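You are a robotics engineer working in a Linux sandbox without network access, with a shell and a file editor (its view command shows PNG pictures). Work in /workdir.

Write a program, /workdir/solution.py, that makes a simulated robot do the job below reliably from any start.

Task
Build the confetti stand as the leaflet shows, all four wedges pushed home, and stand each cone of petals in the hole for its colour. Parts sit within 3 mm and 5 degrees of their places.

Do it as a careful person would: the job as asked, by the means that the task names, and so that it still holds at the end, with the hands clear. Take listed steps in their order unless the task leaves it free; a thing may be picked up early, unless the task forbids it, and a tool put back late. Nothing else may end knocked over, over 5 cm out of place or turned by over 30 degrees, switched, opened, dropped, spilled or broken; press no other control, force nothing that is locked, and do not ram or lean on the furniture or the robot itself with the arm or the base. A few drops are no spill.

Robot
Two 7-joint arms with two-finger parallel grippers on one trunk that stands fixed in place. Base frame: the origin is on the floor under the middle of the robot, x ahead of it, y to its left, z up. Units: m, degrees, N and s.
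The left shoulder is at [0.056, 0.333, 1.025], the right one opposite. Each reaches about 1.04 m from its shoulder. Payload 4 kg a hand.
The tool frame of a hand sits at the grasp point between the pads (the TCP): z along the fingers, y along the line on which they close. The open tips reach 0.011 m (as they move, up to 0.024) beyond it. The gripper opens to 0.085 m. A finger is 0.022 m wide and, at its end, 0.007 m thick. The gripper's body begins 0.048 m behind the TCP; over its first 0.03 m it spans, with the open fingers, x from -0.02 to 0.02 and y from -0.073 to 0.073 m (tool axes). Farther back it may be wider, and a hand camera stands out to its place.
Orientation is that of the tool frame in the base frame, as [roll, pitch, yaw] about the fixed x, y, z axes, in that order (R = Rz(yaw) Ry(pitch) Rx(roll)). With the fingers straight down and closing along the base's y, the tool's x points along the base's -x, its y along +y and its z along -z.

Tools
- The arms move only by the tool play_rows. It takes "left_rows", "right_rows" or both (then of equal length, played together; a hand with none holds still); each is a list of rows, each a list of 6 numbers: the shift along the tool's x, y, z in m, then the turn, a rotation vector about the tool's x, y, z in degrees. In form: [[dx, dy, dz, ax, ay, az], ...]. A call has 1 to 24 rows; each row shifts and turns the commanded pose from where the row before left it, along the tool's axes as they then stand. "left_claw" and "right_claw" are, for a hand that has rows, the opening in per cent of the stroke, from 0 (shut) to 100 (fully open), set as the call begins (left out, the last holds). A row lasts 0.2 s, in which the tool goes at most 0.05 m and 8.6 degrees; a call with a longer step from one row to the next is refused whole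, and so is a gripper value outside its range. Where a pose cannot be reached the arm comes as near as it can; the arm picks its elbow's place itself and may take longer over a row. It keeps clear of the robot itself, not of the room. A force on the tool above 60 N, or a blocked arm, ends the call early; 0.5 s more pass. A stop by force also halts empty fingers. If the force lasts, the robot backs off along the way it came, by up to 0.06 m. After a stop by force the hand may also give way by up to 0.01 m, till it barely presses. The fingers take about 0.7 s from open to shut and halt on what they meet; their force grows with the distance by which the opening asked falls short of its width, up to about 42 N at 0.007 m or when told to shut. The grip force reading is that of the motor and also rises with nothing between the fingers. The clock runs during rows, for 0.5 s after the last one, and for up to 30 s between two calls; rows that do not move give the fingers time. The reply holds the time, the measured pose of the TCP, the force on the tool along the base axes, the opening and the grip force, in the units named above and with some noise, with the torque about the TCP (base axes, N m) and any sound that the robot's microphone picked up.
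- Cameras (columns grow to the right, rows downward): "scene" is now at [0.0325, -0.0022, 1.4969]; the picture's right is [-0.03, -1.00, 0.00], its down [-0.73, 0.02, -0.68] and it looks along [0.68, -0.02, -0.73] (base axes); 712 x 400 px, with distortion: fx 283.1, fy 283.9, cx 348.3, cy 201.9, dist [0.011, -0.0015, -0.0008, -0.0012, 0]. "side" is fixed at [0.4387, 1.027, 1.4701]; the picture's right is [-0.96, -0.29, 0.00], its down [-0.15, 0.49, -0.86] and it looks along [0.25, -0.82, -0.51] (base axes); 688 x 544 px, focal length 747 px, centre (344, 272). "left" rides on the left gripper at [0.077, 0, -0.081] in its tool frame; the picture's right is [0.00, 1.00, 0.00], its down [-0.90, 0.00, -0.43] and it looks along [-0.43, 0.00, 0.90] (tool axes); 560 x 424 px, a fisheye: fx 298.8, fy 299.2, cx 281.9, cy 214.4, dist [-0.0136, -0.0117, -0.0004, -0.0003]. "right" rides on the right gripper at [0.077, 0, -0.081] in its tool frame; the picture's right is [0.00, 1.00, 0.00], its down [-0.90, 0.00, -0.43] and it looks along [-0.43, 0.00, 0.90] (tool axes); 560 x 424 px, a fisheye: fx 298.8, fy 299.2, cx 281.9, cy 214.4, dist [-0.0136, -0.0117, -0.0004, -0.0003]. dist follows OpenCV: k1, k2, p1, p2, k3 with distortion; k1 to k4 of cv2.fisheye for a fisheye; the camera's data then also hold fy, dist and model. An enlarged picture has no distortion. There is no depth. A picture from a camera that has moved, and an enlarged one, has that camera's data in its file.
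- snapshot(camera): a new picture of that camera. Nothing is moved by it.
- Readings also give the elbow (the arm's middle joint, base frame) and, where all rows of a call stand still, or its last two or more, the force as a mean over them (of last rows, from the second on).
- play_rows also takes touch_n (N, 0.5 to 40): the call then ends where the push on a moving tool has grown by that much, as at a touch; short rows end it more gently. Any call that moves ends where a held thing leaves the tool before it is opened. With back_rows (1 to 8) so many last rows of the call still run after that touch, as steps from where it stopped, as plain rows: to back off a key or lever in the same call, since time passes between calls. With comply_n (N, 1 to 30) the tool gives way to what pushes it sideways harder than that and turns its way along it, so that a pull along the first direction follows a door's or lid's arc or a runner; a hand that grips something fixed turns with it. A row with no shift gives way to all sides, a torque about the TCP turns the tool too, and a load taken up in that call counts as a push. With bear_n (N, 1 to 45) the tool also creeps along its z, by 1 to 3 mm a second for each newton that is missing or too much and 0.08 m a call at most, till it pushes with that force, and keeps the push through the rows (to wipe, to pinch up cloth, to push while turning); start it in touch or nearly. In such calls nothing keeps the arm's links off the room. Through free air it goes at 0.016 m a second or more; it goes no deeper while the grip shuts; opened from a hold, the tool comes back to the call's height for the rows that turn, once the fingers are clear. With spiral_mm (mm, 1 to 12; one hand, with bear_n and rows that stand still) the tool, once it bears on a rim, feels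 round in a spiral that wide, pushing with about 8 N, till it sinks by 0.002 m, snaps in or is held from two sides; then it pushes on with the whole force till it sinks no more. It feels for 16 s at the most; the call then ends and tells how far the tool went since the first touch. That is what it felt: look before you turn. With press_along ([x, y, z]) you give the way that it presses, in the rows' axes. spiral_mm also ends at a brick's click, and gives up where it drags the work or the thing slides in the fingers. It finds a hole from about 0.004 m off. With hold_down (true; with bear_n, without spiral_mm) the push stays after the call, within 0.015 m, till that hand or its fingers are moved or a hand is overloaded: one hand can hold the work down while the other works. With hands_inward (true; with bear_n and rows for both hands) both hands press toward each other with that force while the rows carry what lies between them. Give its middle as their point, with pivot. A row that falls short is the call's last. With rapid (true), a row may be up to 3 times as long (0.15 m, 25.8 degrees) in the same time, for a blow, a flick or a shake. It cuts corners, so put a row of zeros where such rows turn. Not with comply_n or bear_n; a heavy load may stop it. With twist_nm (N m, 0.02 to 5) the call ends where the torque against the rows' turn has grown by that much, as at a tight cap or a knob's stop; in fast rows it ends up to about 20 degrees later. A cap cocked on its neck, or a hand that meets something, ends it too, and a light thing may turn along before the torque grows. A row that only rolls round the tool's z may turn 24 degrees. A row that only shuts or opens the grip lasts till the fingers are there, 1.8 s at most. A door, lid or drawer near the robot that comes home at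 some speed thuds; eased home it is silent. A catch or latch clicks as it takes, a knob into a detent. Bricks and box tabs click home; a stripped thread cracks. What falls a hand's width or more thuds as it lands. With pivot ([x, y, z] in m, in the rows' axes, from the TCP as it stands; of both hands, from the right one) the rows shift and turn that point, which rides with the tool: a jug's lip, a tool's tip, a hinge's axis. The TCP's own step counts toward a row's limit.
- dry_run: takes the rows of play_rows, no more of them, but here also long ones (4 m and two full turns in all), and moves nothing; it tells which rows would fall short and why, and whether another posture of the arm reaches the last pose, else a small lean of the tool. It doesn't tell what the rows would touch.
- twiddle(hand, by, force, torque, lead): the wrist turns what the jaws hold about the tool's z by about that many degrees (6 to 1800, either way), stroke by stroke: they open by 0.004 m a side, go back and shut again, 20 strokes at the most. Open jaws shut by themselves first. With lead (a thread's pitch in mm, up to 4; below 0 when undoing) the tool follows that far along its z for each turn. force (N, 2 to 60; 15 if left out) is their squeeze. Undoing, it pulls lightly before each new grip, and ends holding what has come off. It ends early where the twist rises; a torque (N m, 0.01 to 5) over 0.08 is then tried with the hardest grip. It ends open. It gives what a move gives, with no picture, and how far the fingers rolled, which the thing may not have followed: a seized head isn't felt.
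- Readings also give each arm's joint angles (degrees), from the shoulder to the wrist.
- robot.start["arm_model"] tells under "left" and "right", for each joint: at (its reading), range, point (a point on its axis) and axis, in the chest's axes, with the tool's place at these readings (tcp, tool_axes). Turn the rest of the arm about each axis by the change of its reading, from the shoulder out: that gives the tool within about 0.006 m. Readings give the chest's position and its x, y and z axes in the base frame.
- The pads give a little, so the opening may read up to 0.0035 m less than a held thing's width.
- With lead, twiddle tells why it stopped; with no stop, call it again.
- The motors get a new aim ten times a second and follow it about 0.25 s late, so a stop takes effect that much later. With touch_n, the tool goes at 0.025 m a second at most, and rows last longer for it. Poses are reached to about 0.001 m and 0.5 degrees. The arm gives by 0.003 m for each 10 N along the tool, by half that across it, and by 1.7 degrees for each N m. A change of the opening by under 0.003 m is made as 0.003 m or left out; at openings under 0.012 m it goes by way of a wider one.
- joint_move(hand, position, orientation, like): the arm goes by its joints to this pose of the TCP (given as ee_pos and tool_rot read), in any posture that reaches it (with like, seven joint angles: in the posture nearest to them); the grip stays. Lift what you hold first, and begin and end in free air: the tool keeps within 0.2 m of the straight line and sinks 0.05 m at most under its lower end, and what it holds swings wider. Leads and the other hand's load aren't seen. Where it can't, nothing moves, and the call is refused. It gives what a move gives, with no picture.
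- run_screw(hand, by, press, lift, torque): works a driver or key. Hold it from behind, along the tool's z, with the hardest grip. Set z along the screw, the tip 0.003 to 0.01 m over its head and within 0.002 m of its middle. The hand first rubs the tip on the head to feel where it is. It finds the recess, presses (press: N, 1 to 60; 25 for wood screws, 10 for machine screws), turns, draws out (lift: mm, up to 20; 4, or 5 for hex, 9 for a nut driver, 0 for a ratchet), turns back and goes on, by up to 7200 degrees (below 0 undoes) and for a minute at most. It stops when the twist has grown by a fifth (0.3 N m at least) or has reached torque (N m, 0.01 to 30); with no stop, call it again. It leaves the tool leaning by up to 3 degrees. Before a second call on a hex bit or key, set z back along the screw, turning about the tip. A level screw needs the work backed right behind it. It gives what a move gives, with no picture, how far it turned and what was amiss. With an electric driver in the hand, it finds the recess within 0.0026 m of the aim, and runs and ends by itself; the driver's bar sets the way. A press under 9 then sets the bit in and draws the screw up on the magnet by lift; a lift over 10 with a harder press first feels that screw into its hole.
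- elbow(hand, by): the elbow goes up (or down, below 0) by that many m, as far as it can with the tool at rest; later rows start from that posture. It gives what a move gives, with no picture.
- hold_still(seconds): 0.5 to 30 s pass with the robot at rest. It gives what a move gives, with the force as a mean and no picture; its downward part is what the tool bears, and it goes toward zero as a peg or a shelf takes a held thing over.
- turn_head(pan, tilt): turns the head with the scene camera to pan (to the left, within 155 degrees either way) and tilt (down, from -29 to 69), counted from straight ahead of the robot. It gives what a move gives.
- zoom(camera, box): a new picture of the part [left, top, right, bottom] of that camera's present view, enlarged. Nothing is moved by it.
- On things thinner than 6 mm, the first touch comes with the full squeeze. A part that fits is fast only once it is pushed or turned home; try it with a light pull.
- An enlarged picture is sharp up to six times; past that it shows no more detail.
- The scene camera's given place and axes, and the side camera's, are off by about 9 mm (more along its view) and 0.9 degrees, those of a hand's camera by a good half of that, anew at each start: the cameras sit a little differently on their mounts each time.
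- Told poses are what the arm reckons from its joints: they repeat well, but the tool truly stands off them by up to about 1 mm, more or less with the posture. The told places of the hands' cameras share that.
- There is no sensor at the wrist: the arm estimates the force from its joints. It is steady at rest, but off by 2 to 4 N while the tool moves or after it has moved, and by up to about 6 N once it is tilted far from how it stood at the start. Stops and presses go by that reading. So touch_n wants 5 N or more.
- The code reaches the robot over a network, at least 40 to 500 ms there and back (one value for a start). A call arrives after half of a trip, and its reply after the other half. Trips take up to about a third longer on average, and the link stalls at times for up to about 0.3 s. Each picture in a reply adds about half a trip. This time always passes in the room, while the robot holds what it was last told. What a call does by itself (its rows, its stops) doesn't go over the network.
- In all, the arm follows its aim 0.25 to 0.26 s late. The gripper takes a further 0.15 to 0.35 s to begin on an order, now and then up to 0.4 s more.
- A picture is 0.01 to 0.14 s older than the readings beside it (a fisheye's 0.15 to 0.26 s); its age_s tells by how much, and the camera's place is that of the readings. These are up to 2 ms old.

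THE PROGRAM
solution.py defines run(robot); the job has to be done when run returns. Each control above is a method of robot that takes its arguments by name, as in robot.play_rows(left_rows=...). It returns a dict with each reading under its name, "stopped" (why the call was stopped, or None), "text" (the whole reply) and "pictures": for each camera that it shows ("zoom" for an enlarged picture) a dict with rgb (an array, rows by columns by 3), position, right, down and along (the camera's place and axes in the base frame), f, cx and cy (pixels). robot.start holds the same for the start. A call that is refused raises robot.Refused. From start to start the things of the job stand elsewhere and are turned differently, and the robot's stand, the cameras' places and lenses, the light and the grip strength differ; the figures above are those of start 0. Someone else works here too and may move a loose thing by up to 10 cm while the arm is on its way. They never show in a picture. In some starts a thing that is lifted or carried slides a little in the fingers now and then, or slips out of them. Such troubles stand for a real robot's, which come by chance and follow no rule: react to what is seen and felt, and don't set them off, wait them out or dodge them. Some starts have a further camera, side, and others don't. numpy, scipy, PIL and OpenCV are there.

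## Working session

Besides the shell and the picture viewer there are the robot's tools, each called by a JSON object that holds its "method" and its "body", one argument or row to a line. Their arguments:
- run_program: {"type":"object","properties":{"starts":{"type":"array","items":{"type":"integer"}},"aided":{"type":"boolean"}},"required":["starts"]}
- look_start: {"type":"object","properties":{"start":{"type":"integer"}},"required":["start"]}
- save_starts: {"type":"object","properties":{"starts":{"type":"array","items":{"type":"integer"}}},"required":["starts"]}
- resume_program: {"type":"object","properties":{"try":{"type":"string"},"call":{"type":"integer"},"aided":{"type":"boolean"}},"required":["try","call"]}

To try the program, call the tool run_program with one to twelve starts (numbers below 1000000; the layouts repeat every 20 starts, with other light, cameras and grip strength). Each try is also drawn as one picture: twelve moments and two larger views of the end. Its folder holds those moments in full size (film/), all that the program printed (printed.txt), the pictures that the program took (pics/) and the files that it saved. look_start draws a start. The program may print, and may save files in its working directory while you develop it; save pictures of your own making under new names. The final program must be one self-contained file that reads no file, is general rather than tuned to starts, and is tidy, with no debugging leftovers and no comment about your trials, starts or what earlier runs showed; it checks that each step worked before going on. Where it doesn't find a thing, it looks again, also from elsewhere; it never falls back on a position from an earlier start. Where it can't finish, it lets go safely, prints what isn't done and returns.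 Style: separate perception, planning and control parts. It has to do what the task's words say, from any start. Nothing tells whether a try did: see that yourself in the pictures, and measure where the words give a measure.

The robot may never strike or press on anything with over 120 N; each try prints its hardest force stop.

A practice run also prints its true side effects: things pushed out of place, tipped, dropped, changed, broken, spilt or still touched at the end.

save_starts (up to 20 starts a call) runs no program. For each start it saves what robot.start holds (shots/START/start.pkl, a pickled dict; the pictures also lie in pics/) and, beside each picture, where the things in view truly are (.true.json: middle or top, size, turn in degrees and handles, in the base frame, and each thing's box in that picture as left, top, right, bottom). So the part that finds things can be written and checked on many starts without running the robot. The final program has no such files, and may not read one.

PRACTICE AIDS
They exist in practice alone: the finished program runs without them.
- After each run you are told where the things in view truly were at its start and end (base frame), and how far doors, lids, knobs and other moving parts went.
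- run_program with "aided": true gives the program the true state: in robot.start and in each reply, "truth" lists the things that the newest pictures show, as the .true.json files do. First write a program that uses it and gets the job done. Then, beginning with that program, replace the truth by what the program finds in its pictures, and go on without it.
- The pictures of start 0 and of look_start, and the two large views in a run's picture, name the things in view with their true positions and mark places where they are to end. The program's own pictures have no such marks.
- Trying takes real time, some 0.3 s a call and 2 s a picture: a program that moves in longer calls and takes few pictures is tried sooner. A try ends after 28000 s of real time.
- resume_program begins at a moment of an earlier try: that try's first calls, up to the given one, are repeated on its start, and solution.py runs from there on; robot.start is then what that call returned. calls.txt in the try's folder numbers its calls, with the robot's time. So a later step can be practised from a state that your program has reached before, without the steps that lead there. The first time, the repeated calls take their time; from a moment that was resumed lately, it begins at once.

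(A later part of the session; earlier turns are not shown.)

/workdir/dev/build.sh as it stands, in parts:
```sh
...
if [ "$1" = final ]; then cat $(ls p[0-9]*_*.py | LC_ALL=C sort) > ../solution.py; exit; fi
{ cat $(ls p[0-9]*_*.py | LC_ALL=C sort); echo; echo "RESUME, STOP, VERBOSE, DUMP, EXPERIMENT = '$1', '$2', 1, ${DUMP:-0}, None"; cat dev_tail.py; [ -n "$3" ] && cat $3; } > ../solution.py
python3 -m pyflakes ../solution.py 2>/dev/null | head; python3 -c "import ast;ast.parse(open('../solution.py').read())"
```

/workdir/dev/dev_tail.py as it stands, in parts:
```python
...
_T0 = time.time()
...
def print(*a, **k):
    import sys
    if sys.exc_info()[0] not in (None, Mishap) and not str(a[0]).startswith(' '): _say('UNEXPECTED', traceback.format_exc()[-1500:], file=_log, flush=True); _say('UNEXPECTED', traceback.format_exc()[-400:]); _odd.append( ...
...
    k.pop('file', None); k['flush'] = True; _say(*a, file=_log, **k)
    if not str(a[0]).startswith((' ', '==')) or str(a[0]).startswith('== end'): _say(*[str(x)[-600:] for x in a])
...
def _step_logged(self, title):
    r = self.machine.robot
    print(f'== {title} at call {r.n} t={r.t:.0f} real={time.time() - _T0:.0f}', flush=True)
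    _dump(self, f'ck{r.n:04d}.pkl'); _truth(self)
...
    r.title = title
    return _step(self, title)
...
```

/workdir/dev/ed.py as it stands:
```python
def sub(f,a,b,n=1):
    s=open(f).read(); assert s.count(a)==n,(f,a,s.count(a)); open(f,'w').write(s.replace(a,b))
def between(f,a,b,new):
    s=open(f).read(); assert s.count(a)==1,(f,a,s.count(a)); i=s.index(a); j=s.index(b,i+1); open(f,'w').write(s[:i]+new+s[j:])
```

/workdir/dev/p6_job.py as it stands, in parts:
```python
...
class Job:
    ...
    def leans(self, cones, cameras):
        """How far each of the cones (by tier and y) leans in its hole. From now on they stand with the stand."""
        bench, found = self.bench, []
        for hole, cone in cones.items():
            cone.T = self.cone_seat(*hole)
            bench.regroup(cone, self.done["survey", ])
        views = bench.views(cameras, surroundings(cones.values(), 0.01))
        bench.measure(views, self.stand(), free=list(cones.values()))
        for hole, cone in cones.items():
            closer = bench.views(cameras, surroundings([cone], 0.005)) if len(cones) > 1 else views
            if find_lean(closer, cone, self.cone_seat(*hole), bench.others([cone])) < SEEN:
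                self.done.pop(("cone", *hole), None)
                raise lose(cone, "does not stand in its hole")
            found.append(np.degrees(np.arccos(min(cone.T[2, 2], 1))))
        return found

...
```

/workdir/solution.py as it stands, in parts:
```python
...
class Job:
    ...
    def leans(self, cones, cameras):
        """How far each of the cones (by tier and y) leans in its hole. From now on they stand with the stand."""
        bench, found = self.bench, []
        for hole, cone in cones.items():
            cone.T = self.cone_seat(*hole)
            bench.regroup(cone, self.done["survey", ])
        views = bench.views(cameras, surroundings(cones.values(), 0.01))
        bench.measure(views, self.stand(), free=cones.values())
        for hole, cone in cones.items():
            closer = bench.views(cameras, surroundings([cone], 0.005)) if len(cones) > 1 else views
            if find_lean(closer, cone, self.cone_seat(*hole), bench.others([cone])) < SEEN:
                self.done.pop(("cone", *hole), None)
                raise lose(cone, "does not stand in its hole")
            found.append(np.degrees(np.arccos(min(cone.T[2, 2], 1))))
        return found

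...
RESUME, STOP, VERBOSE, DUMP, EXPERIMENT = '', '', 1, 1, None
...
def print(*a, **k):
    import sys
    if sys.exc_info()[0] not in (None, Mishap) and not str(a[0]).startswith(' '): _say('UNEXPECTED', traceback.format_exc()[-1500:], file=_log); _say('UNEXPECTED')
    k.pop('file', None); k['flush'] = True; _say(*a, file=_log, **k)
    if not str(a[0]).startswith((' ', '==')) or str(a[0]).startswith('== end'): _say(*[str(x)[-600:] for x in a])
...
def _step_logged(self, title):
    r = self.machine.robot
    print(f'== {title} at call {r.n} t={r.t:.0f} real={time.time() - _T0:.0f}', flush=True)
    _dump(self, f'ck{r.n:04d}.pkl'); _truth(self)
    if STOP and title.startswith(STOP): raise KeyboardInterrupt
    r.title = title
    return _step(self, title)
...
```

{"method": "run_program", "body": {
  "starts": [53,59,29,31,45,46],
  "aided": true
}}

```text
start 53: the program ran to its end; ended at 5287 s after 2582 calls; force stops 0; side effects: none; picture: runs/035_start53/film.png
truly, at the start (base frame, m): stand base middle [0.796, -0.002, 0.751], turned -86.0 degrees; stand side middle [0.729, -0.223, 0.845], turned -92.0 degrees; stand side middle [0.726, -0.283, 0.845], turned -92.0 degrees; front rail middle [0.717, -0.388, 0.761], turned 10.0 degrees; sign board middle [0.726, -0.437, 0.772], turned 10.0 degrees; cone shelf middle [0.536, 0.016, 0.758], turned -93.0 degrees; locking wedge middle [0.527, -0.237, 0.747], turned 66.0 degrees; locking wedge middle [0.511, -0.335, 0.747], turned -82.0 degrees; cone shelf middle [0.622, 0.011, 0.758], turned -93.0 degrees; locking wedge middle [0.573, -0.243, 0.747], turned 104.0 degrees; locking wedge middle [0.6, -0.311, 0.747], turned -84.0 degrees; confetti cone middle [0.66, 0.424, 0.802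], turned -75.0 degrees; confetti cone middle [0.748, 0.373, 0.802], turned -25.0 degrees; confetti cone middle [0.59, 0.406, 0.802], turned 25.0 degrees; confetti cone middle [0.696, 0.285, 0.802], turned 75.0 degrees; confetti cone middle [0.817, 0.391, 0.802], turned 125.0 degrees
truly, at the end (base frame, m): stand base middle [0.796, -0.002, 0.751], turned -86.0 degrees; stand side middle [0.784, 0.133, 0.847], turned -86.0 degrees; stand side middle [0.804, -0.136, 0.847], turned -86.0 degrees; front rail middle [0.716, -0.008, 0.787], turned 94.0 degrees; sign board middle [0.872, 0.004, 0.947], turned 94.0 degrees; cone shelf middle [0.825, 0.001, 0.892], turned -86.0 degrees; locking wedge middle [0.75, 0.132, 0.864], turned 94.0 degrees; locking wedge middle [0.77, -0.141, 0.864], turned -86.0 degrees; cone shelf middle [0.76, -0.004, 0.852], turned -86.0 degrees; locking wedge middle [0.816, 0.138, 0.904], turned 94.0 degrees; locking wedge middle [0.835, -0.136, 0.904], turned -86.0 degrees; confetti cone middle [0.766, -0.1, 0.825], turned -67.0 degrees; confetti cone middle [0.825, 0.0, 0.865], turned -18.0 degrees; confetti cone middle [0.832, -0.095, 0.865], turned 26.0 degrees; confetti cone middle [0.764, -0.053, 0.825], turned 83.0 degrees; confetti cone middle [0.754, 0.093, 0.825], turned 132.0 degrees
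 cannot pickle 'dict_values' object
UNEXPECTED
cone 5 from the left on the lower shelf: cannot pickle 'dict_values' object
UNEXPECTED
cone 5 from the left on the lower shelf: cannot pickle 'dict_values' object
UNEXPECTED
cone 2 from the left on the lower shelf: cannot pickle 'dict_values' object
UNEXPECTED
cone 2 from the left on the lower shelf: cannot pickle 'dict_values' object
UNEXPECTED
cone 2 from the left on the lower shelf: cannot pickle 'dict_values' object
UNEXPECTED
cone 2 from the left on the lower shelf: cannot pickle 'dict_values' object
UNEXPECTED
cone 2 from the left on the lower shelf: cannot pickle 'dict_values' object
UNEXPECTED
cone 2 from the left on the lower shelf: cannot pickle 'dict_values' object
UNEXPECTED
cone 2 from the left on the lower shelf: cannot pickle 'dict_values' object
UNEXPECTED
cone 3 from the left on the lower shelf: cannot pickle 'dict_values' object
UNEXPECTED
cone 3 from the left on the lower shelf: cannot pickle 'dict_values' object
UNEXPECTED
cone 3 from the left on the lower shelf: cannot pickle 'dict_values' object
UNEXPECTED
cone 3 from the left on the lower shelf: cannot pickle 'dict_values' object
UNEXPECTED
cone 3 from the left on the lower shelf: cannot pickle 'dict_values' object
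UNEXPECTED
cone 3 from the left on the lower shelf: cannot pickle 'dict_values' object
UNEXPECTED
cone 3 from the left on the lower shelf: cannot pickle 'dict_values' object
UNEXPECTED
cone 4 from the left on the lower shelf: cannot pickle 'dict_values' object
UNEXPECTED
cone 4 from the left on the lower shelf: cannot pickle 'dict_values' object
UNEXPECTED
cone 4 from the left on the lower shelf: cannot pickle 'dict_values' object
UNEXPECTED
cone 4 from the left on the lower shelf: cannot pickle 'dict_values' object
UNEXPECTED
cone 4 from the left on the lower shelf: cannot pickle 'dict_values' object
UNEXPECTED
cone 4 from the left on the lower shelf: cannot pickle 'dict_values' object
UNEXPECTED
cone 4 from the left on the lower shelf: cannot pickle 'dict_values' object
Not done: cone 1 from the left on the upper shelf, cone 5 from the left on the upper shelf, cone 2 from the left on the upper shelf, cone 3 from the left on the upper shelf, cone 4 from the left on the upper shelf, cone 1 from the left on the lower shelf, cone 5 from the left on the lower shelf, cone 2 from the left on the lower shelf, cone 3 from the left on the lower shelf, cone 4 from the left on the lower shelf
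== end t=5287 calls=2582 real=8562 left: 10

start 59: the program ran to its end; ended at 5270 s after 2567 calls; force stops 0; side effects: none; picture: runs/035_start59/film.png
truly, at the start (base frame, m): stand base middle [0.791, -0.026, 0.751], turned -84.0 degrees; stand side middle [0.743, -0.242, 0.845], turned -90.0 degrees; stand side middle [0.743, -0.302, 0.845], turned -90.0 degrees; front rail middle [0.779, -0.423, 0.761], turned -18.0 degrees; sign board middle [0.764, -0.471, 0.772], turned -18.0 degrees; cone shelf middle [0.539, -0.031, 0.758], turned -89.0 degrees; locking wedge middle [0.547, -0.25, 0.747], turned 62.0 degrees; locking wedge middle [0.54, -0.318, 0.747], turned -101.0 degrees; cone shelf middle [0.625, -0.03, 0.758], turned -89.0 degrees; locking wedge middle [0.61, -0.235, 0.747], turned 100.0 degrees; locking wedge middle [0.59, -0.326, 0.747], turned -78.0 degrees; confetti cone middle [0.687, 0.419, 0.802], turned -100.0 degrees; confetti cone middle [0.745, 0.335, 0.802], turned -50.0 degrees; confetti cone middle [0.616, 0.431, 0.802], turned 0.0 degrees; confetti cone middle [0.662, 0.277, 0.802], turned 50.0 degrees; confetti cone middle [0.816, 0.323, 0.802], turned 100.0 degrees
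truly, at the end (base frame, m): stand base middle [0.791, -0.026, 0.751], turned -84.0 degrees; stand side middle [0.775, 0.108, 0.847], turned -84.0 degrees; stand side middle [0.804, -0.16, 0.847], turned -84.0 degrees; front rail middle [0.712, -0.034, 0.787], turned 96.0 degrees; sign board middle [0.866, -0.017, 0.947], turned 96.0 degrees; cone shelf middle [0.82, -0.022, 0.892], turned -84.0 degrees; locking wedge middle [0.741, 0.107, 0.864], turned 95.0 degrees; locking wedge middle [0.835, -0.158, 0.904], turned -83.0 degrees; cone shelf middle [0.755, -0.03, 0.852], turned -84.0 degrees; locking wedge middle [0.805, 0.115, 0.904], turned 94.0 degrees; locking wedge middle [0.77, -0.166, 0.864], turned -84.0 degrees; confetti cone middle [0.745, 0.066, 0.825], turned -98.0 degrees; confetti cone middle [0.82, -0.022, 0.864], turned -46.0 degrees; confetti cone middle [0.83, -0.118, 0.864], turned -1.0 degrees; confetti cone middle [0.762, -0.079, 0.826], turned 51.0 degrees; confetti cone middle [0.817, 0.323, 0.802], turned 101.0 degrees
 cannot pickle 'dict_values' object
UNEXPECTED
cone 5 from the left on the lower shelf: cannot pickle 'dict_values' object
UNEXPECTED
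cone 5 from the left on the lower shelf: cannot pickle 'dict_values' object
UNEXPECTED
cone 2 from the left on the lower shelf: cannot pickle 'dict_values' object
UNEXPECTED
cone 2 from the left on the lower shelf: cannot pickle 'dict_values' object
UNEXPECTED
cone 2 from the left on the lower shelf: cannot pickle 'dict_values' object
UNEXPECTED
cone 2 from the left on the lower shelf: cannot pickle 'dict_values' object
UNEXPECTED
cone 2 from the left on the lower shelf: cannot pickle 'dict_values' object
UNEXPECTED
cone 2 from the left on the lower shelf: cannot pickle 'dict_values' object
UNEXPECTED
cone 2 from the left on the lower shelf: cannot pickle 'dict_values' object
UNEXPECTED
cone 3 from the left on the lower shelf: cannot pickle 'dict_values' object
UNEXPECTED
cone 3 from the left on the lower shelf: cannot pickle 'dict_values' object
UNEXPECTED
cone 3 from the left on the lower shelf: cannot pickle 'dict_values' object
UNEXPECTED
cone 3 from the left on the lower shelf: cannot pickle 'dict_values' object
UNEXPECTED
cone 3 from the left on the lower shelf: cannot pickle 'dict_values' object
UNEXPECTED
cone 3 from the left on the lower shelf: cannot pickle 'dict_values' object
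UNEXPECTED
cone 3 from the left on the lower shelf: cannot pickle 'dict_values' object
UNEXPECTED
cone 4 from the left on the lower shelf: cannot pickle 'dict_values' object
UNEXPECTED
cone 4 from the left on the lower shelf: cannot pickle 'dict_values' object
UNEXPECTED
cone 4 from the left on the lower shelf: cannot pickle 'dict_values' object
UNEXPECTED
cone 4 from the left on the lower shelf: cannot pickle 'dict_values' object
UNEXPECTED
cone 4 from the left on the lower shelf: cannot pickle 'dict_values' object
UNEXPECTED
cone 4 from the left on the lower shelf: cannot pickle 'dict_values' object
UNEXPECTED
cone 4 from the left on the lower shelf: cannot pickle 'dict_values' object
Not done: cone 1 from the left on the upper shelf, cone 5 from the left on the upper shelf, cone 2 from the left on the upper shelf, cone 3 from the left on the upper shelf, cone 4 from the left on the upper shelf, cone 1 from the left on the lower shelf, cone 5 from the left on the lower shelf, cone 2 from the left on the lower shelf, cone 3 from the left on the lower shelf, cone 4 from the left on the lower shelf
== end t=5270 calls=2567 real=8565 left: 10

start 29: the program ran to its end; ended at 5532 s after 2683 calls; force stops 0; side effects: none; picture: runs/035_start29/film.png
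truly, at the start (base frame, m): stand base middle [0.808, -0.006, 0.751], turned -91.0 degrees; stand side middle [0.811, -0.227, 0.845], turned -83.0 degrees; stand side middle [0.818, -0.286, 0.845], turned -83.0 degrees; front rail middle [0.757, -0.389, 0.761], turned 0.0 degrees; sign board middle [0.756, -0.439, 0.772], turned 0.0 degrees; cone shelf middle [0.552, 0.007, 0.758], turned -88.0 degrees; locking wedge middle [0.649, -0.214, 0.747], turned 52.0 degrees; locking wedge middle [0.659, -0.309, 0.747], turned -109.0 degrees; cone shelf middle [0.638, 0.011, 0.758], turned -88.0 degrees; locking wedge middle [0.53, -0.202, 0.747], turned 117.0 degrees; locking wedge middle [0.605, -0.195, 0.747], turned -99.0 degrees; confetti cone middle [0.612, 0.384, 0.802], turned -88.0 degrees; confetti cone middle [0.686, 0.314, 0.802], turned -38.0 degrees; confetti cone middle [0.54, 0.382, 0.802], turned 12.0 degrees; confetti cone middle [0.616, 0.24, 0.802], turned 62.0 degrees; confetti cone middle [0.758, 0.316, 0.802], turned 112.0 degrees
truly, at the end (base frame, m): stand base middle [0.808, -0.006, 0.751], turned -91.0 degrees; stand side middle [0.81, 0.128, 0.847], turned -91.0 degrees; stand side middle [0.803, -0.141, 0.847], turned -91.0 degrees; front rail middle [0.729, -0.005, 0.787], turned 89.0 degrees; sign board middle [0.884, -0.008, 0.947], turned 89.0 degrees; cone shelf middle [0.838, -0.007, 0.892], turned -91.0 degrees; locking wedge middle [0.776, 0.131, 0.864], turned 89.0 degrees; locking wedge middle [0.77, -0.142, 0.864], turned -91.0 degrees; cone shelf middle [0.773, -0.006, 0.852], turned -91.0 degrees; locking wedge middle [0.841, 0.13, 0.904], turned 88.0 degrees; locking wedge middle [0.834, -0.144, 0.904], turned -91.0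 degrees; confetti cone middle [0.771, -0.103, 0.825], turned -88.0 degrees; confetti cone middle [0.774, 0.042, 0.824], turned -39.0 degrees; confetti cone middle [0.835, -0.104, 0.865], turned 6.0 degrees; confetti cone middle [0.771, -0.054, 0.825], turned 58.0 degrees; confetti cone middle [0.776, 0.09, 0.825], turned 109.0 degrees
 cannot pickle 'dict_values' object
UNEXPECTED
cone 5 from the left on the lower shelf: cannot pickle 'dict_values' object
UNEXPECTED
cone 5 from the left on the lower shelf: cannot pickle 'dict_values' object
UNEXPECTED
cone 2 from the left on the lower shelf: cannot pickle 'dict_values' object
UNEXPECTED
cone 2 from the left on the lower shelf: cannot pickle 'dict_values' object
UNEXPECTED
cone 2 from the left on the lower shelf: cannot pickle 'dict_values' object
UNEXPECTED
cone 2 from the left on the lower shelf: cannot pickle 'dict_values' object
UNEXPECTED
cone 2 from the left on the lower shelf: cannot pickle 'dict_values' object
UNEXPECTED
cone 2 from the left on the lower shelf: cannot pickle 'dict_values' object
UNEXPECTED
cone 2 from the left on the lower shelf: cannot pickle 'dict_values' object
UNEXPECTED
cone 3 from the left on the lower shelf: cannot pickle 'dict_values' object
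UNEXPECTED
cone 3 from the left on the lower shelf: cannot pickle 'dict_values' object
UNEXPECTED
cone 3 from the left on the lower shelf: cannot pickle 'dict_values' object
UNEXPECTED
cone 3 from the left on the lower shelf: cannot pickle 'dict_values' object
UNEXPECTED
cone 3 from the left on the lower shelf: cannot pickle 'dict_values' object
UNEXPECTED
cone 3 from the left on the lower shelf: cannot pickle 'dict_values' object
UNEXPECTED
cone 3 from the left on the lower shelf: cannot pickle 'dict_values' object
UNEXPECTED
cone 4 from the left on the lower shelf: cannot pickle 'dict_values' object
UNEXPECTED
cone 4 from the left on the lower shelf: cannot pickle 'dict_values' object
UNEXPECTED
cone 4 from the left on the lower shelf: cannot pickle 'dict_values' object
UNEXPECTED
cone 4 from the left on the lower shelf: cannot pickle 'dict_values' object
UNEXPECTED
cone 4 from the left on the lower shelf: cannot pickle 'dict_values' object
UNEXPECTED
cone 4 from the left on the lower shelf: cannot pickle 'dict_values' object
UNEXPECTED
cone 4 from the left on the lower shelf: cannot pickle 'dict_values' object
Not done: cone 1 from the left on the upper shelf, cone 5 from the left on the upper shelf, cone 2 from the left on the upper shelf, cone 3 from the left on the upper shelf, cone 4 from the left on the upper shelf, cone 1 from the left on the lower shelf, cone 5 from the left on the lower shelf, cone 2 from the left on the lower shelf, cone 3 from the left on the lower shelf, cone 4 from the left on the lower shelf
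== end t=5532 calls=2683 real=8859 left: 10

start 31: the program ran to its end; ended at 5707 s after 2736 calls; force stops 0; side effects: none; picture: runs/035_start31/film.png
truly, at the start (base frame, m): stand base middle [0.795, -0.004, 0.751], turned -90.0 degrees; stand side middle [0.816, -0.229, 0.845], turned -85.0 degrees; stand side middle [0.822, -0.289, 0.845], turned -85.0 degrees; front rail middle [0.681, -0.406, 0.761], turned -18.0 degrees; sign board middle [0.665, -0.453, 0.772], turned -18.0 degrees; cone shelf middle [0.555, -0.012, 0.758], turned -92.0 degrees; locking wedge middle [0.552, -0.236, 0.747], turned 78.0 degrees; locking wedge middle [0.513, -0.232, 0.747], turned -98.0 degrees; cone shelf middle [0.641, -0.015, 0.758], turned -92.0 degrees; locking wedge middle [0.67, -0.3, 0.747], turned 78.0 degrees; locking wedge middle [0.684, -0.234, 0.747], turned -85.0 degrees; confetti cone middle [0.639, 0.428, 0.802], turned -91.0 degrees; confetti cone middle [0.71, 0.354, 0.802], turned -41.0 degrees; confetti cone middle [0.567, 0.429, 0.802], turned 9.0 degrees; confetti cone middle [0.636, 0.284, 0.802], turned 59.0 degrees; confetti cone middle [0.782, 0.353, 0.802], turned 109.0 degrees
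truly, at the end (base frame, m): stand base middle [0.795, -0.004, 0.751], turned -90.0 degrees; stand side middle [0.793, 0.132, 0.847], turned -90.0 degrees; stand side middle [0.793, -0.138, 0.847], turned -90.0 degrees; front rail middle [0.715, -0.003, 0.787], turned 90.0 degrees; sign board middle [0.871, -0.004, 0.947], turned 90.0 degrees; cone shelf middle [0.824, -0.003, 0.892], turned -90.0 degrees; locking wedge middle [0.824, 0.134, 0.904], turned 90.0 degrees; locking wedge middle [0.824, -0.14, 0.904], turned -89.0 degrees; cone shelf middle [0.759, -0.003, 0.852], turned -90.0 degrees; locking wedge middle [0.759, 0.134, 0.864], turned 90.0 degrees; locking wedge middle [0.759, -0.14, 0.864], turned -90.0 degrees; confetti cone middle [0.76, -0.1, 0.825], turned -87.0 degrees; confetti cone middle [0.759, 0.045, 0.825], turned -37.0 degrees; confetti cone middle [0.824, -0.099, 0.864], turned 8.0 degrees; confetti cone middle [0.824, -0.004, 0.865], turned 60.0 degrees; confetti cone middle [0.76, 0.093, 0.824], turned 112.0 degrees
 cannot pickle 'dict_values' object
UNEXPECTED
cone 5 from the left on the lower shelf: cannot pickle 'dict_values' object
UNEXPECTED
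cone 5 from the left on the lower shelf: cannot pickle 'dict_values' object
UNEXPECTED
cone 2 from the left on the lower shelf: cannot pickle 'dict_values' object
UNEXPECTED
cone 2 from the left on the lower shelf: cannot pickle 'dict_values' object
UNEXPECTED
cone 2 from the left on the lower shelf: cannot pickle 'dict_values' object
UNEXPECTED
cone 2 from the left on the lower shelf: cannot pickle 'dict_values' object
UNEXPECTED
cone 2 from the left on the lower shelf: cannot pickle 'dict_values' object
UNEXPECTED
cone 2 from the left on the lower shelf: cannot pickle 'dict_values' object
UNEXPECTED
cone 2 from the left on the lower shelf: cannot pickle 'dict_values' object
UNEXPECTED
cone 3 from the left on the lower shelf: cannot pickle 'dict_values' object
UNEXPECTED
cone 3 from the left on the lower shelf: cannot pickle 'dict_values' object
UNEXPECTED
cone 3 from the left on the lower shelf: cannot pickle 'dict_values' object
UNEXPECTED
cone 3 from the left on the lower shelf: cannot pickle 'dict_values' object
UNEXPECTED
cone 3 from the left on the lower shelf: cannot pickle 'dict_values' object
UNEXPECTED
cone 3 from the left on the lower shelf: cannot pickle 'dict_values' object
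UNEXPECTED
cone 3 from the left on the lower shelf: cannot pickle 'dict_values' object
UNEXPECTED
cone 4 from the left on the lower shelf: cannot pickle 'dict_values' object
UNEXPECTED
cone 4 from the left on the lower shelf: cannot pickle 'dict_values' object
UNEXPECTED
cone 4 from the left on the lower shelf: cannot pickle 'dict_values' object
UNEXPECTED
cone 4 from the left on the lower shelf: cannot pickle 'dict_values' object
UNEXPECTED
cone 4 from the left on the lower shelf: cannot pickle 'dict_values' object
UNEXPECTED
cone 4 from the left on the lower shelf: cannot pickle 'dict_values' object
UNEXPECTED
cone 4 from the left on the lower shelf: cannot pickle 'dict_values' object
Not done: cone 1 from the left on the upper shelf, cone 5 from the left on the upper shelf, cone 2 from the left on the upper shelf, cone 3 from the left on the upper shelf, cone 4 from the left on the upper shelf, cone 1 from the left on the lower shelf, cone 5 from the left on the lower shelf, cone 2 from the left on the lower shelf, cone 3 from the left on the lower shelf, cone 4 from the left on the lower shelf
== end t=5707 calls=2736 real=8808 left: 10

start 45: the program ran to its end; ended at 5518 s after 2712 calls; force stops 0; side effects: none; picture: runs/035_start45/film.png
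truly, at the start (base frame, m): stand base middle [0.806, -0.002, 0.751], turned -90.0 degrees; stand side middle [0.74, -0.24, 0.845], turned -93.0 degrees; stand side middle [0.737, -0.3, 0.845], turned -93.0 degrees; front rail middle [0.726, -0.416, 0.761], turned 7.0 degrees; sign board middle [0.732, -0.466, 0.772], turned 7.0 degrees; cone shelf middle [0.519, -0.022, 0.758], turned -90.0 degrees; locking wedge middle [0.556, -0.237, 0.747], turned 111.0 degrees; locking wedge middle [0.536, -0.336, 0.747], turned -110.0 degrees; cone shelf middle [0.605, -0.021, 0.758], turned -90.0 degrees; locking wedge middle [0.611, -0.247, 0.747], turned 85.0 degrees; locking wedge middle [0.588, -0.332, 0.747], turned -73.0 degrees; confetti cone middle [0.647, 0.406, 0.802], turned -89.0 degrees; confetti cone middle [0.721, 0.335, 0.802], turned -39.0 degrees; confetti cone middle [0.575, 0.404, 0.802], turned 11.0 degrees; confetti cone middle [0.651, 0.262, 0.802], turned 61.0 degrees; confetti cone middle [0.793, 0.337, 0.802], turned 111.0 degrees
truly, at the end (base frame, m): stand base middle [0.806, -0.002, 0.751], turned -90.0 degrees; stand side middle [0.804, 0.133, 0.848], turned -90.0 degrees; stand side middle [0.803, -0.137, 0.847], turned -90.0 degrees; front rail middle [0.726, -0.001, 0.787], turned 90.0 degrees; sign board middle [0.882, -0.002, 0.947], turned 90.0 degrees; cone shelf middle [0.835, -0.002, 0.892], turned -90.0 degrees; locking wedge middle [0.836, 0.136, 0.904], turned 91.0 degrees; locking wedge middle [0.77, -0.138, 0.864], turned -90.0 degrees; cone shelf middle [0.77, -0.002, 0.852], turned -90.0 degrees; locking wedge middle [0.771, 0.135, 0.864], turned 89.0 degrees; locking wedge middle [0.835, -0.139, 0.904], turned -90.0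 degrees; confetti cone middle [0.77, -0.098, 0.824], turned -83.0 degrees; confetti cone middle [0.835, -0.002, 0.865], turned -38.0 degrees; confetti cone middle [0.835, -0.098, 0.864], turned 7.0 degrees; confetti cone middle [0.771, -0.05, 0.825], turned 61.0 degrees; confetti cone middle [0.794, 0.337, 0.802], turned 112.0 degrees
 cannot pickle 'dict_values' object
UNEXPECTED
cone 5 from the left on the lower shelf: cannot pickle 'dict_values' object
UNEXPECTED
cone 5 from the left on the lower shelf: cannot pickle 'dict_values' object
UNEXPECTED
cone 2 from the left on the lower shelf: cannot pickle 'dict_values' object
UNEXPECTED
cone 2 from the left on the lower shelf: cannot pickle 'dict_values' object
UNEXPECTED
cone 2 from the left on the lower shelf: cannot pickle 'dict_values' object
UNEXPECTED
cone 2 from the left on the lower shelf: cannot pickle 'dict_values' object
UNEXPECTED
cone 2 from the left on the lower shelf: cannot pickle 'dict_values' object
UNEXPECTED
cone 2 from the left on the lower shelf: cannot pickle 'dict_values' object
UNEXPECTED
cone 2 from the left on the lower shelf: cannot pickle 'dict_values' object
UNEXPECTED
cone 3 from the left on the lower shelf: cannot pickle 'dict_values' object
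UNEXPECTED
cone 3 from the left on the lower shelf: cannot pickle 'dict_values' object
UNEXPECTED
cone 3 from the left on the lower shelf: cannot pickle 'dict_values' object
UNEXPECTED
cone 3 from the left on the lower shelf: cannot pickle 'dict_values' object
UNEXPECTED
cone 3 from the left on the lower shelf: cannot pickle 'dict_values' object
UNEXPECTED
cone 3 from the left on the lower shelf: cannot pickle 'dict_values' object
UNEXPECTED
cone 3 from the left on the lower shelf: cannot pickle 'dict_values' object
UNEXPECTED
cone 4 from the left on the lower shelf: cannot pickle 'dict_values' object
UNEXPECTED
cone 4 from the left on the lower shelf: cannot pickle 'dict_values' object
UNEXPECTED
cone 4 from the left on the lower shelf: cannot pickle 'dict_values' object
UNEXPECTED
cone 4 from the left on the lower shelf: cannot pickle 'dict_values' object
UNEXPECTED
cone 4 from the left on the lower shelf: cannot pickle 'dict_values' object
UNEXPECTED
cone 4 from the left on the lower shelf: cannot pickle 'dict_values' object
UNEXPECTED
cone 4 from the left on the lower shelf: cannot pickle 'dict_values' object
Not done: cone 1 from the left on the upper shelf, cone 5 from the left on the upper shelf, cone 2 from the left on the upper shelf, cone 3 from the left on the upper shelf, cone 4 from the left on the upper shelf, cone 1 from the left on the lower shelf, cone 5 from the left on the lower shelf, cone 2 from the left on the lower shelf, cone 3 from the left on the lower shelf, cone 4 from the left on the lower shelf
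== end t=5518 calls=2712 real=8756 left: 10

start 46: the program ran to its end; ended at 6064 s after 2626 calls; force stops 0; side effects: none; picture: runs/035_start46/film.png
truly, at the start (base frame, m): stand base middle [0.78, 0.007, 0.751], turned -92.0 degrees; stand side middle [0.731, -0.237, 0.845], turned -86.0 degrees; stand side middle [0.735, -0.296, 0.845], turned -86.0 degrees; front rail middle [0.766, -0.399, 0.761], turned 0.0 degrees; sign board middle [0.766, -0.449, 0.772], turned 0.0 degrees; cone shelf middle [0.528, 0.019, 0.758], turned -89.0 degrees; locking wedge middle [0.541, -0.235, 0.747], turned 70.0 degrees; locking wedge middle [0.551, -0.302, 0.747], turned -116.0 degrees; cone shelf middle [0.614, 0.02, 0.758], turned -89.0 degrees; locking wedge middle [0.594, -0.214, 0.747], turned 75.0 degrees; locking wedge middle [0.597, -0.314, 0.747], turned -71.0 degrees; confetti cone middle [0.648, 0.406, 0.802], turned -88.0 degrees; confetti cone middle [0.722, 0.336, 0.802], turned -38.0 degrees; confetti cone middle [0.576, 0.403, 0.802], turned 12.0 degrees; confetti cone middle [0.653, 0.262, 0.802], turned 62.0 degrees; confetti cone middle [0.794, 0.338, 0.802], turned 112.0 degrees
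truly, at the end (base frame, m): stand base middle [0.78, 0.007, 0.751], turned -92.0 degrees; stand side middle [0.782, 0.142, 0.847], turned -92.0 degrees; stand side middle [0.773, -0.128, 0.847], turned -92.0 degrees; front rail middle [0.7, 0.01, 0.787], turned 88.0 degrees; sign board middle [0.855, 0.004, 0.947], turned 88.0 degrees; cone shelf middle [0.809, 0.006, 0.892], turned -92.0 degrees; locking wedge middle [0.749, 0.145, 0.864], turned 88.0 degrees; locking wedge middle [0.804, -0.131, 0.904], turned -92.0 degrees; cone shelf middle [0.744, 0.009, 0.852], turned -92.0 degrees; locking wedge middle [0.813, 0.143, 0.904], turned 90.0 degrees; locking wedge middle [0.739, -0.128, 0.864], turned -92.0 degrees; confetti cone middle [0.748, 0.104, 0.825], turned -84.0 degrees; confetti cone middle [0.809, 0.006, 0.865], turned -40.0 degrees; confetti cone middle [0.805, -0.09, 0.864], turned 5.0 degrees; confetti cone middle [0.743, -0.041, 0.825], turned 57.0 degrees; confetti cone middle [0.741, -0.087, 0.825], turned 114.0 degrees
 cannot pickle 'dict_values' object
UNEXPECTED
cone 5 from the left on the lower shelf: cannot pickle 'dict_values' object
UNEXPECTED
cone 5 from the left on the lower shelf: cannot pickle 'dict_values' object
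UNEXPECTED
cone 2 from the left on the lower shelf: cannot pickle 'dict_values' object
UNEXPECTED
cone 2 from the left on the lower shelf: cannot pickle 'dict_values' object
UNEXPECTED
cone 2 from the left on the lower shelf: cannot pickle 'dict_values' object
UNEXPECTED
cone 2 from the left on the lower shelf: cannot pickle 'dict_values' object
UNEXPECTED
cone 2 from the left on the lower shelf: cannot pickle 'dict_values' object
UNEXPECTED
cone 2 from the left on the lower shelf: cannot pickle 'dict_values' object
UNEXPECTED
cone 2 from the left on the lower shelf: cannot pickle 'dict_values' object
UNEXPECTED
cone 3 from the left on the lower shelf: cannot pickle 'dict_values' object
UNEXPECTED
cone 3 from the left on the lower shelf: cannot pickle 'dict_values' object
UNEXPECTED
cone 3 from the left on the lower shelf: cannot pickle 'dict_values' object
UNEXPECTED
cone 3 from the left on the lower shelf: cannot pickle 'dict_values' object
UNEXPECTED
cone 3 from the left on the lower shelf: cannot pickle 'dict_values' object
UNEXPECTED
cone 3 from the left on the lower shelf: cannot pickle 'dict_values' object
UNEXPECTED
cone 3 from the left on the lower shelf: cannot pickle 'dict_values' object
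UNEXPECTED
cone 4 from the left on the lower shelf: cannot pickle 'dict_values' object
UNEXPECTED
cone 4 from the left on the lower shelf: cannot pickle 'dict_values' object
UNEXPECTED
cone 4 from the left on the lower shelf: cannot pickle 'dict_values' object
UNEXPECTED
cone 4 from the left on the lower shelf: cannot pickle 'dict_values' object
UNEXPECTED
cone 4 from the left on the lower shelf: cannot pickle 'dict_values' object
UNEXPECTED
cone 4 from the left on the lower shelf: cannot pickle 'dict_values' object
UNEXPECTED
cone 4 from the left on the lower shelf: cannot pickle 'dict_values' object
Not done: cone 1 from the left on the upper shelf, cone 5 from the left on the upper shelf, cone 2 from the left on the upper shelf, cone 3 from the left on the upper shelf, cone 4 from the left on the upper shelf, cone 1 from the left on the lower shelf, cone 5 from the left on the lower shelf, cone 2 from the left on the lower shelf, cone 3 from the left on the lower shelf, cone 4 from the left on the lower shelf
== end t=6063 calls=2626 real=8861 left: 10
```

```bash
cd /workdir/dev; python3 - <<'E'
from ed import *
sub('p6_job.py','free=cones.values())','free=list(cones.values()))')
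sub('dev_tail.py',"_say('UNEXPECTED', traceback.format_exc()[-1500:], file=_log); _say('UNEXPECTED')","_say('UNEXPECTED', traceback.format_exc()[-1500:], file=_log, flush=True); _say('UNEXPECTED', traceback.format_exc()[-400:]); _odd.append(1)\n    if len(_odd) == 2: _odd.append(1); raise KeyboardInterrupt")
sub('dev_tail.py',"_log = open('log.txt', 'w'); _say = print","_log = open('log.txt', 'w'); _say = print; _odd = []")
sub('dev_tail.py',"    if STOP and title.startswith(STOP): raise KeyboardInterrupt","    if (STOP and title.startswith(STOP)) or time.time() - _T0 > 3300: raise KeyboardInterrupt")
E
cd ../runs; for s in 53 59 29 31 45 46; do echo == $s; grep -vE "^( |==|UNEXP|Traceback|TypeError|$)" 035_start$s/log.txt | grep -v pickle | sort | uniq -c | cut -c1-150 | head -8; grep -A1 "^== cone 1 from the left on the upper" 035_start$s/log.txt | head -1; done; df -h /workdir | tail -1
```

```text
== 53
      1 Not done: cone 1 from the left on the upper shelf, cone 5 from the left on the upper shelf, cone 2 from the left on the upper shelf, cone 3 fr
== cone 1 from the left on the upper shelf at call 408 t=693 real=803
== 59
      1 Not done: cone 1 from the left on the upper shelf, cone 5 from the left on the upper shelf, cone 2 from the left on the upper shelf, cone 3 fr
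      1 the upper right wedge: the wedge is not where it was
== cone 1 from the left on the upper shelf at call 434 t=719 real=837
== 29
      1 Not done: cone 1 from the left on the upper shelf, cone 5 from the left on the upper shelf, cone 2 from the left on the upper shelf, cone 3 fr
== cone 1 from the left on the upper shelf at call 446 t=732 real=859
== 31
      1 Not done: cone 1 from the left on the upper shelf, cone 5 from the left on the upper shelf, cone 2 from the left on the upper shelf, cone 3 fr
      1 the lower left wedge: the wedge is not where it was
== cone 1 from the left on the upper shelf at call 475 t=796 real=894
== 45
      1 Not done: cone 1 from the left on the upper shelf, cone 5 from the left on the upper shelf, cone 2 from the left on the upper shelf, cone 3 fr
      1 the upper shelf: the shelf slipped out of the fingers
== cone 1 from the left on the upper shelf at call 430 t=727 real=834
== 46
      1 Not done: cone 1 from the left on the upper shelf, cone 5 from the left on the upper shelf, cone 2 from the left on the upper shelf, cone 3 fr
== cone 1 from the left on the upper shelf at call 402 t=784 real=848
/dev/vda        252G   75G  6.7G  92% /
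```

```bash
cd /workdir/runs; du -sh --apparent-size 035_start53 035_start53/pics; ls 035_start53 | sed 's/[0-9]//g' | sort | uniq -c; rm -f 035_start*/m[0-9]*.pkl 035_start*/v[0-9]*.pkl 035_start*/f[0-9]*.pkl 034_start*/m[0-9]*.pkl 034_start*/v[0-9]*.pkl; df -h /workdir | tail -1; du -s * | sed 's/_start.*//' | awk '{a[$2]+=$1} END{for(k in a) printf "%s %.1fG\n",k,a[k]/1e6}' | sort | awk '$2+0>0.8' | tr '\n' ' '
```

```text
2.4G	035_start53
      1 calls.txt
     33 ck.pkl
      1 end.pkl
      2 f.jpg
      2 f.pkl
      1 film
      1 film.png
      1 log.txt
    106 m.jpg
    246 m.pkl
      1 moves.pkl
      1 pics
      1 printed.txt
    139 rc.pkl
      1 solution.py
    172 tr.pkl
     30 v.pkl
/dev/vda        252G   61G   21G  75% /
020 3.9G 021 4.1G 023 2.4G 024 11.0G 026 6.4G 030 6.8G 031 1.7G 032 1.4G 034 14.6G 035 6.5G 
```

```bash
cd /workdir/dev; ls; cat build.sh; wc -l p*.py dev_tail.py x_lean.py; df -h /workdir | tail -1
```

```text
build.sh
cal004.pkl
dev_tail.py
e1.py
e2.py
e3.py
e4.py
e5.py
e6.py
ed.py
explib.py
g1.py
ik1.py
ik2.py
kin.py
lg
m1.py
m2.py
m3.py
m4.py
m5.py
m6.py
m7.py
mk.sh
mont.py
off.py
old
old_p3_swing.py
p0_head.py
p1_solids.py
p2_perception.py
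p2b_finding.py
p3_planning.py
p4_control.py
p5_bench.py
p6_job.py
reach.py
show.py
t1.py
t10.py
t11.py
t12.py
t13.py
t14.py
t15.py
t16.py
t17.py
t18.py
t19.py
t2.py
t20.py
t21.py
t22.py
t23.py
t24.py
t25.py
t26.py
t27.py
t28.py
t29.py
t3.py
t30.py
t31.py
t32.py
t33.py
t34.py
t35.py
t36.py
t37.py
t4.py
t5.py
t6.py
t7.py
t8.py
t9.py
t_hand.py
tools.py
verify.py
x_cone.py
x_d1.py
x_d2.py
x_d3.py
x_drop.py
x_lean.py
x_reseat.py
x_seat.py
zm.py
#!/bin/bash
# build.sh final | build.sh [RESUME] [STOP] [experiment file]
cd /workdir/dev
if [ "$1" = final ]; then cat $(ls p[0-9]*_*.py | LC_ALL=C sort) > ../solution.py; exit; fi
{ cat $(ls p[0-9]*_*.py | LC_ALL=C sort); echo; echo "RESUME, STOP, VERBOSE, DUMP, EXPERIMENT = '$1', '$2', 1, ${DUMP:-0}, None"; cat dev_tail.py; [ -n "$3" ] && cat $3; } > ../solution.py
python3 -m pyflakes ../solution.py 2>/dev/null | head; python3 -c "import ast;ast.parse(open('../solution.py').read())"
   101 p0_head.py
   332 p1_solids.py
   268 p2_perception.py
   217 p2b_finding.py
   476 p3_planning.py
   227 p4_control.py
   278 p5_bench.py
   548 p6_job.py
   138 dev_tail.py
    49 x_lean.py
  2634 total
/dev/vda        252G   61G   21G  75% /
```

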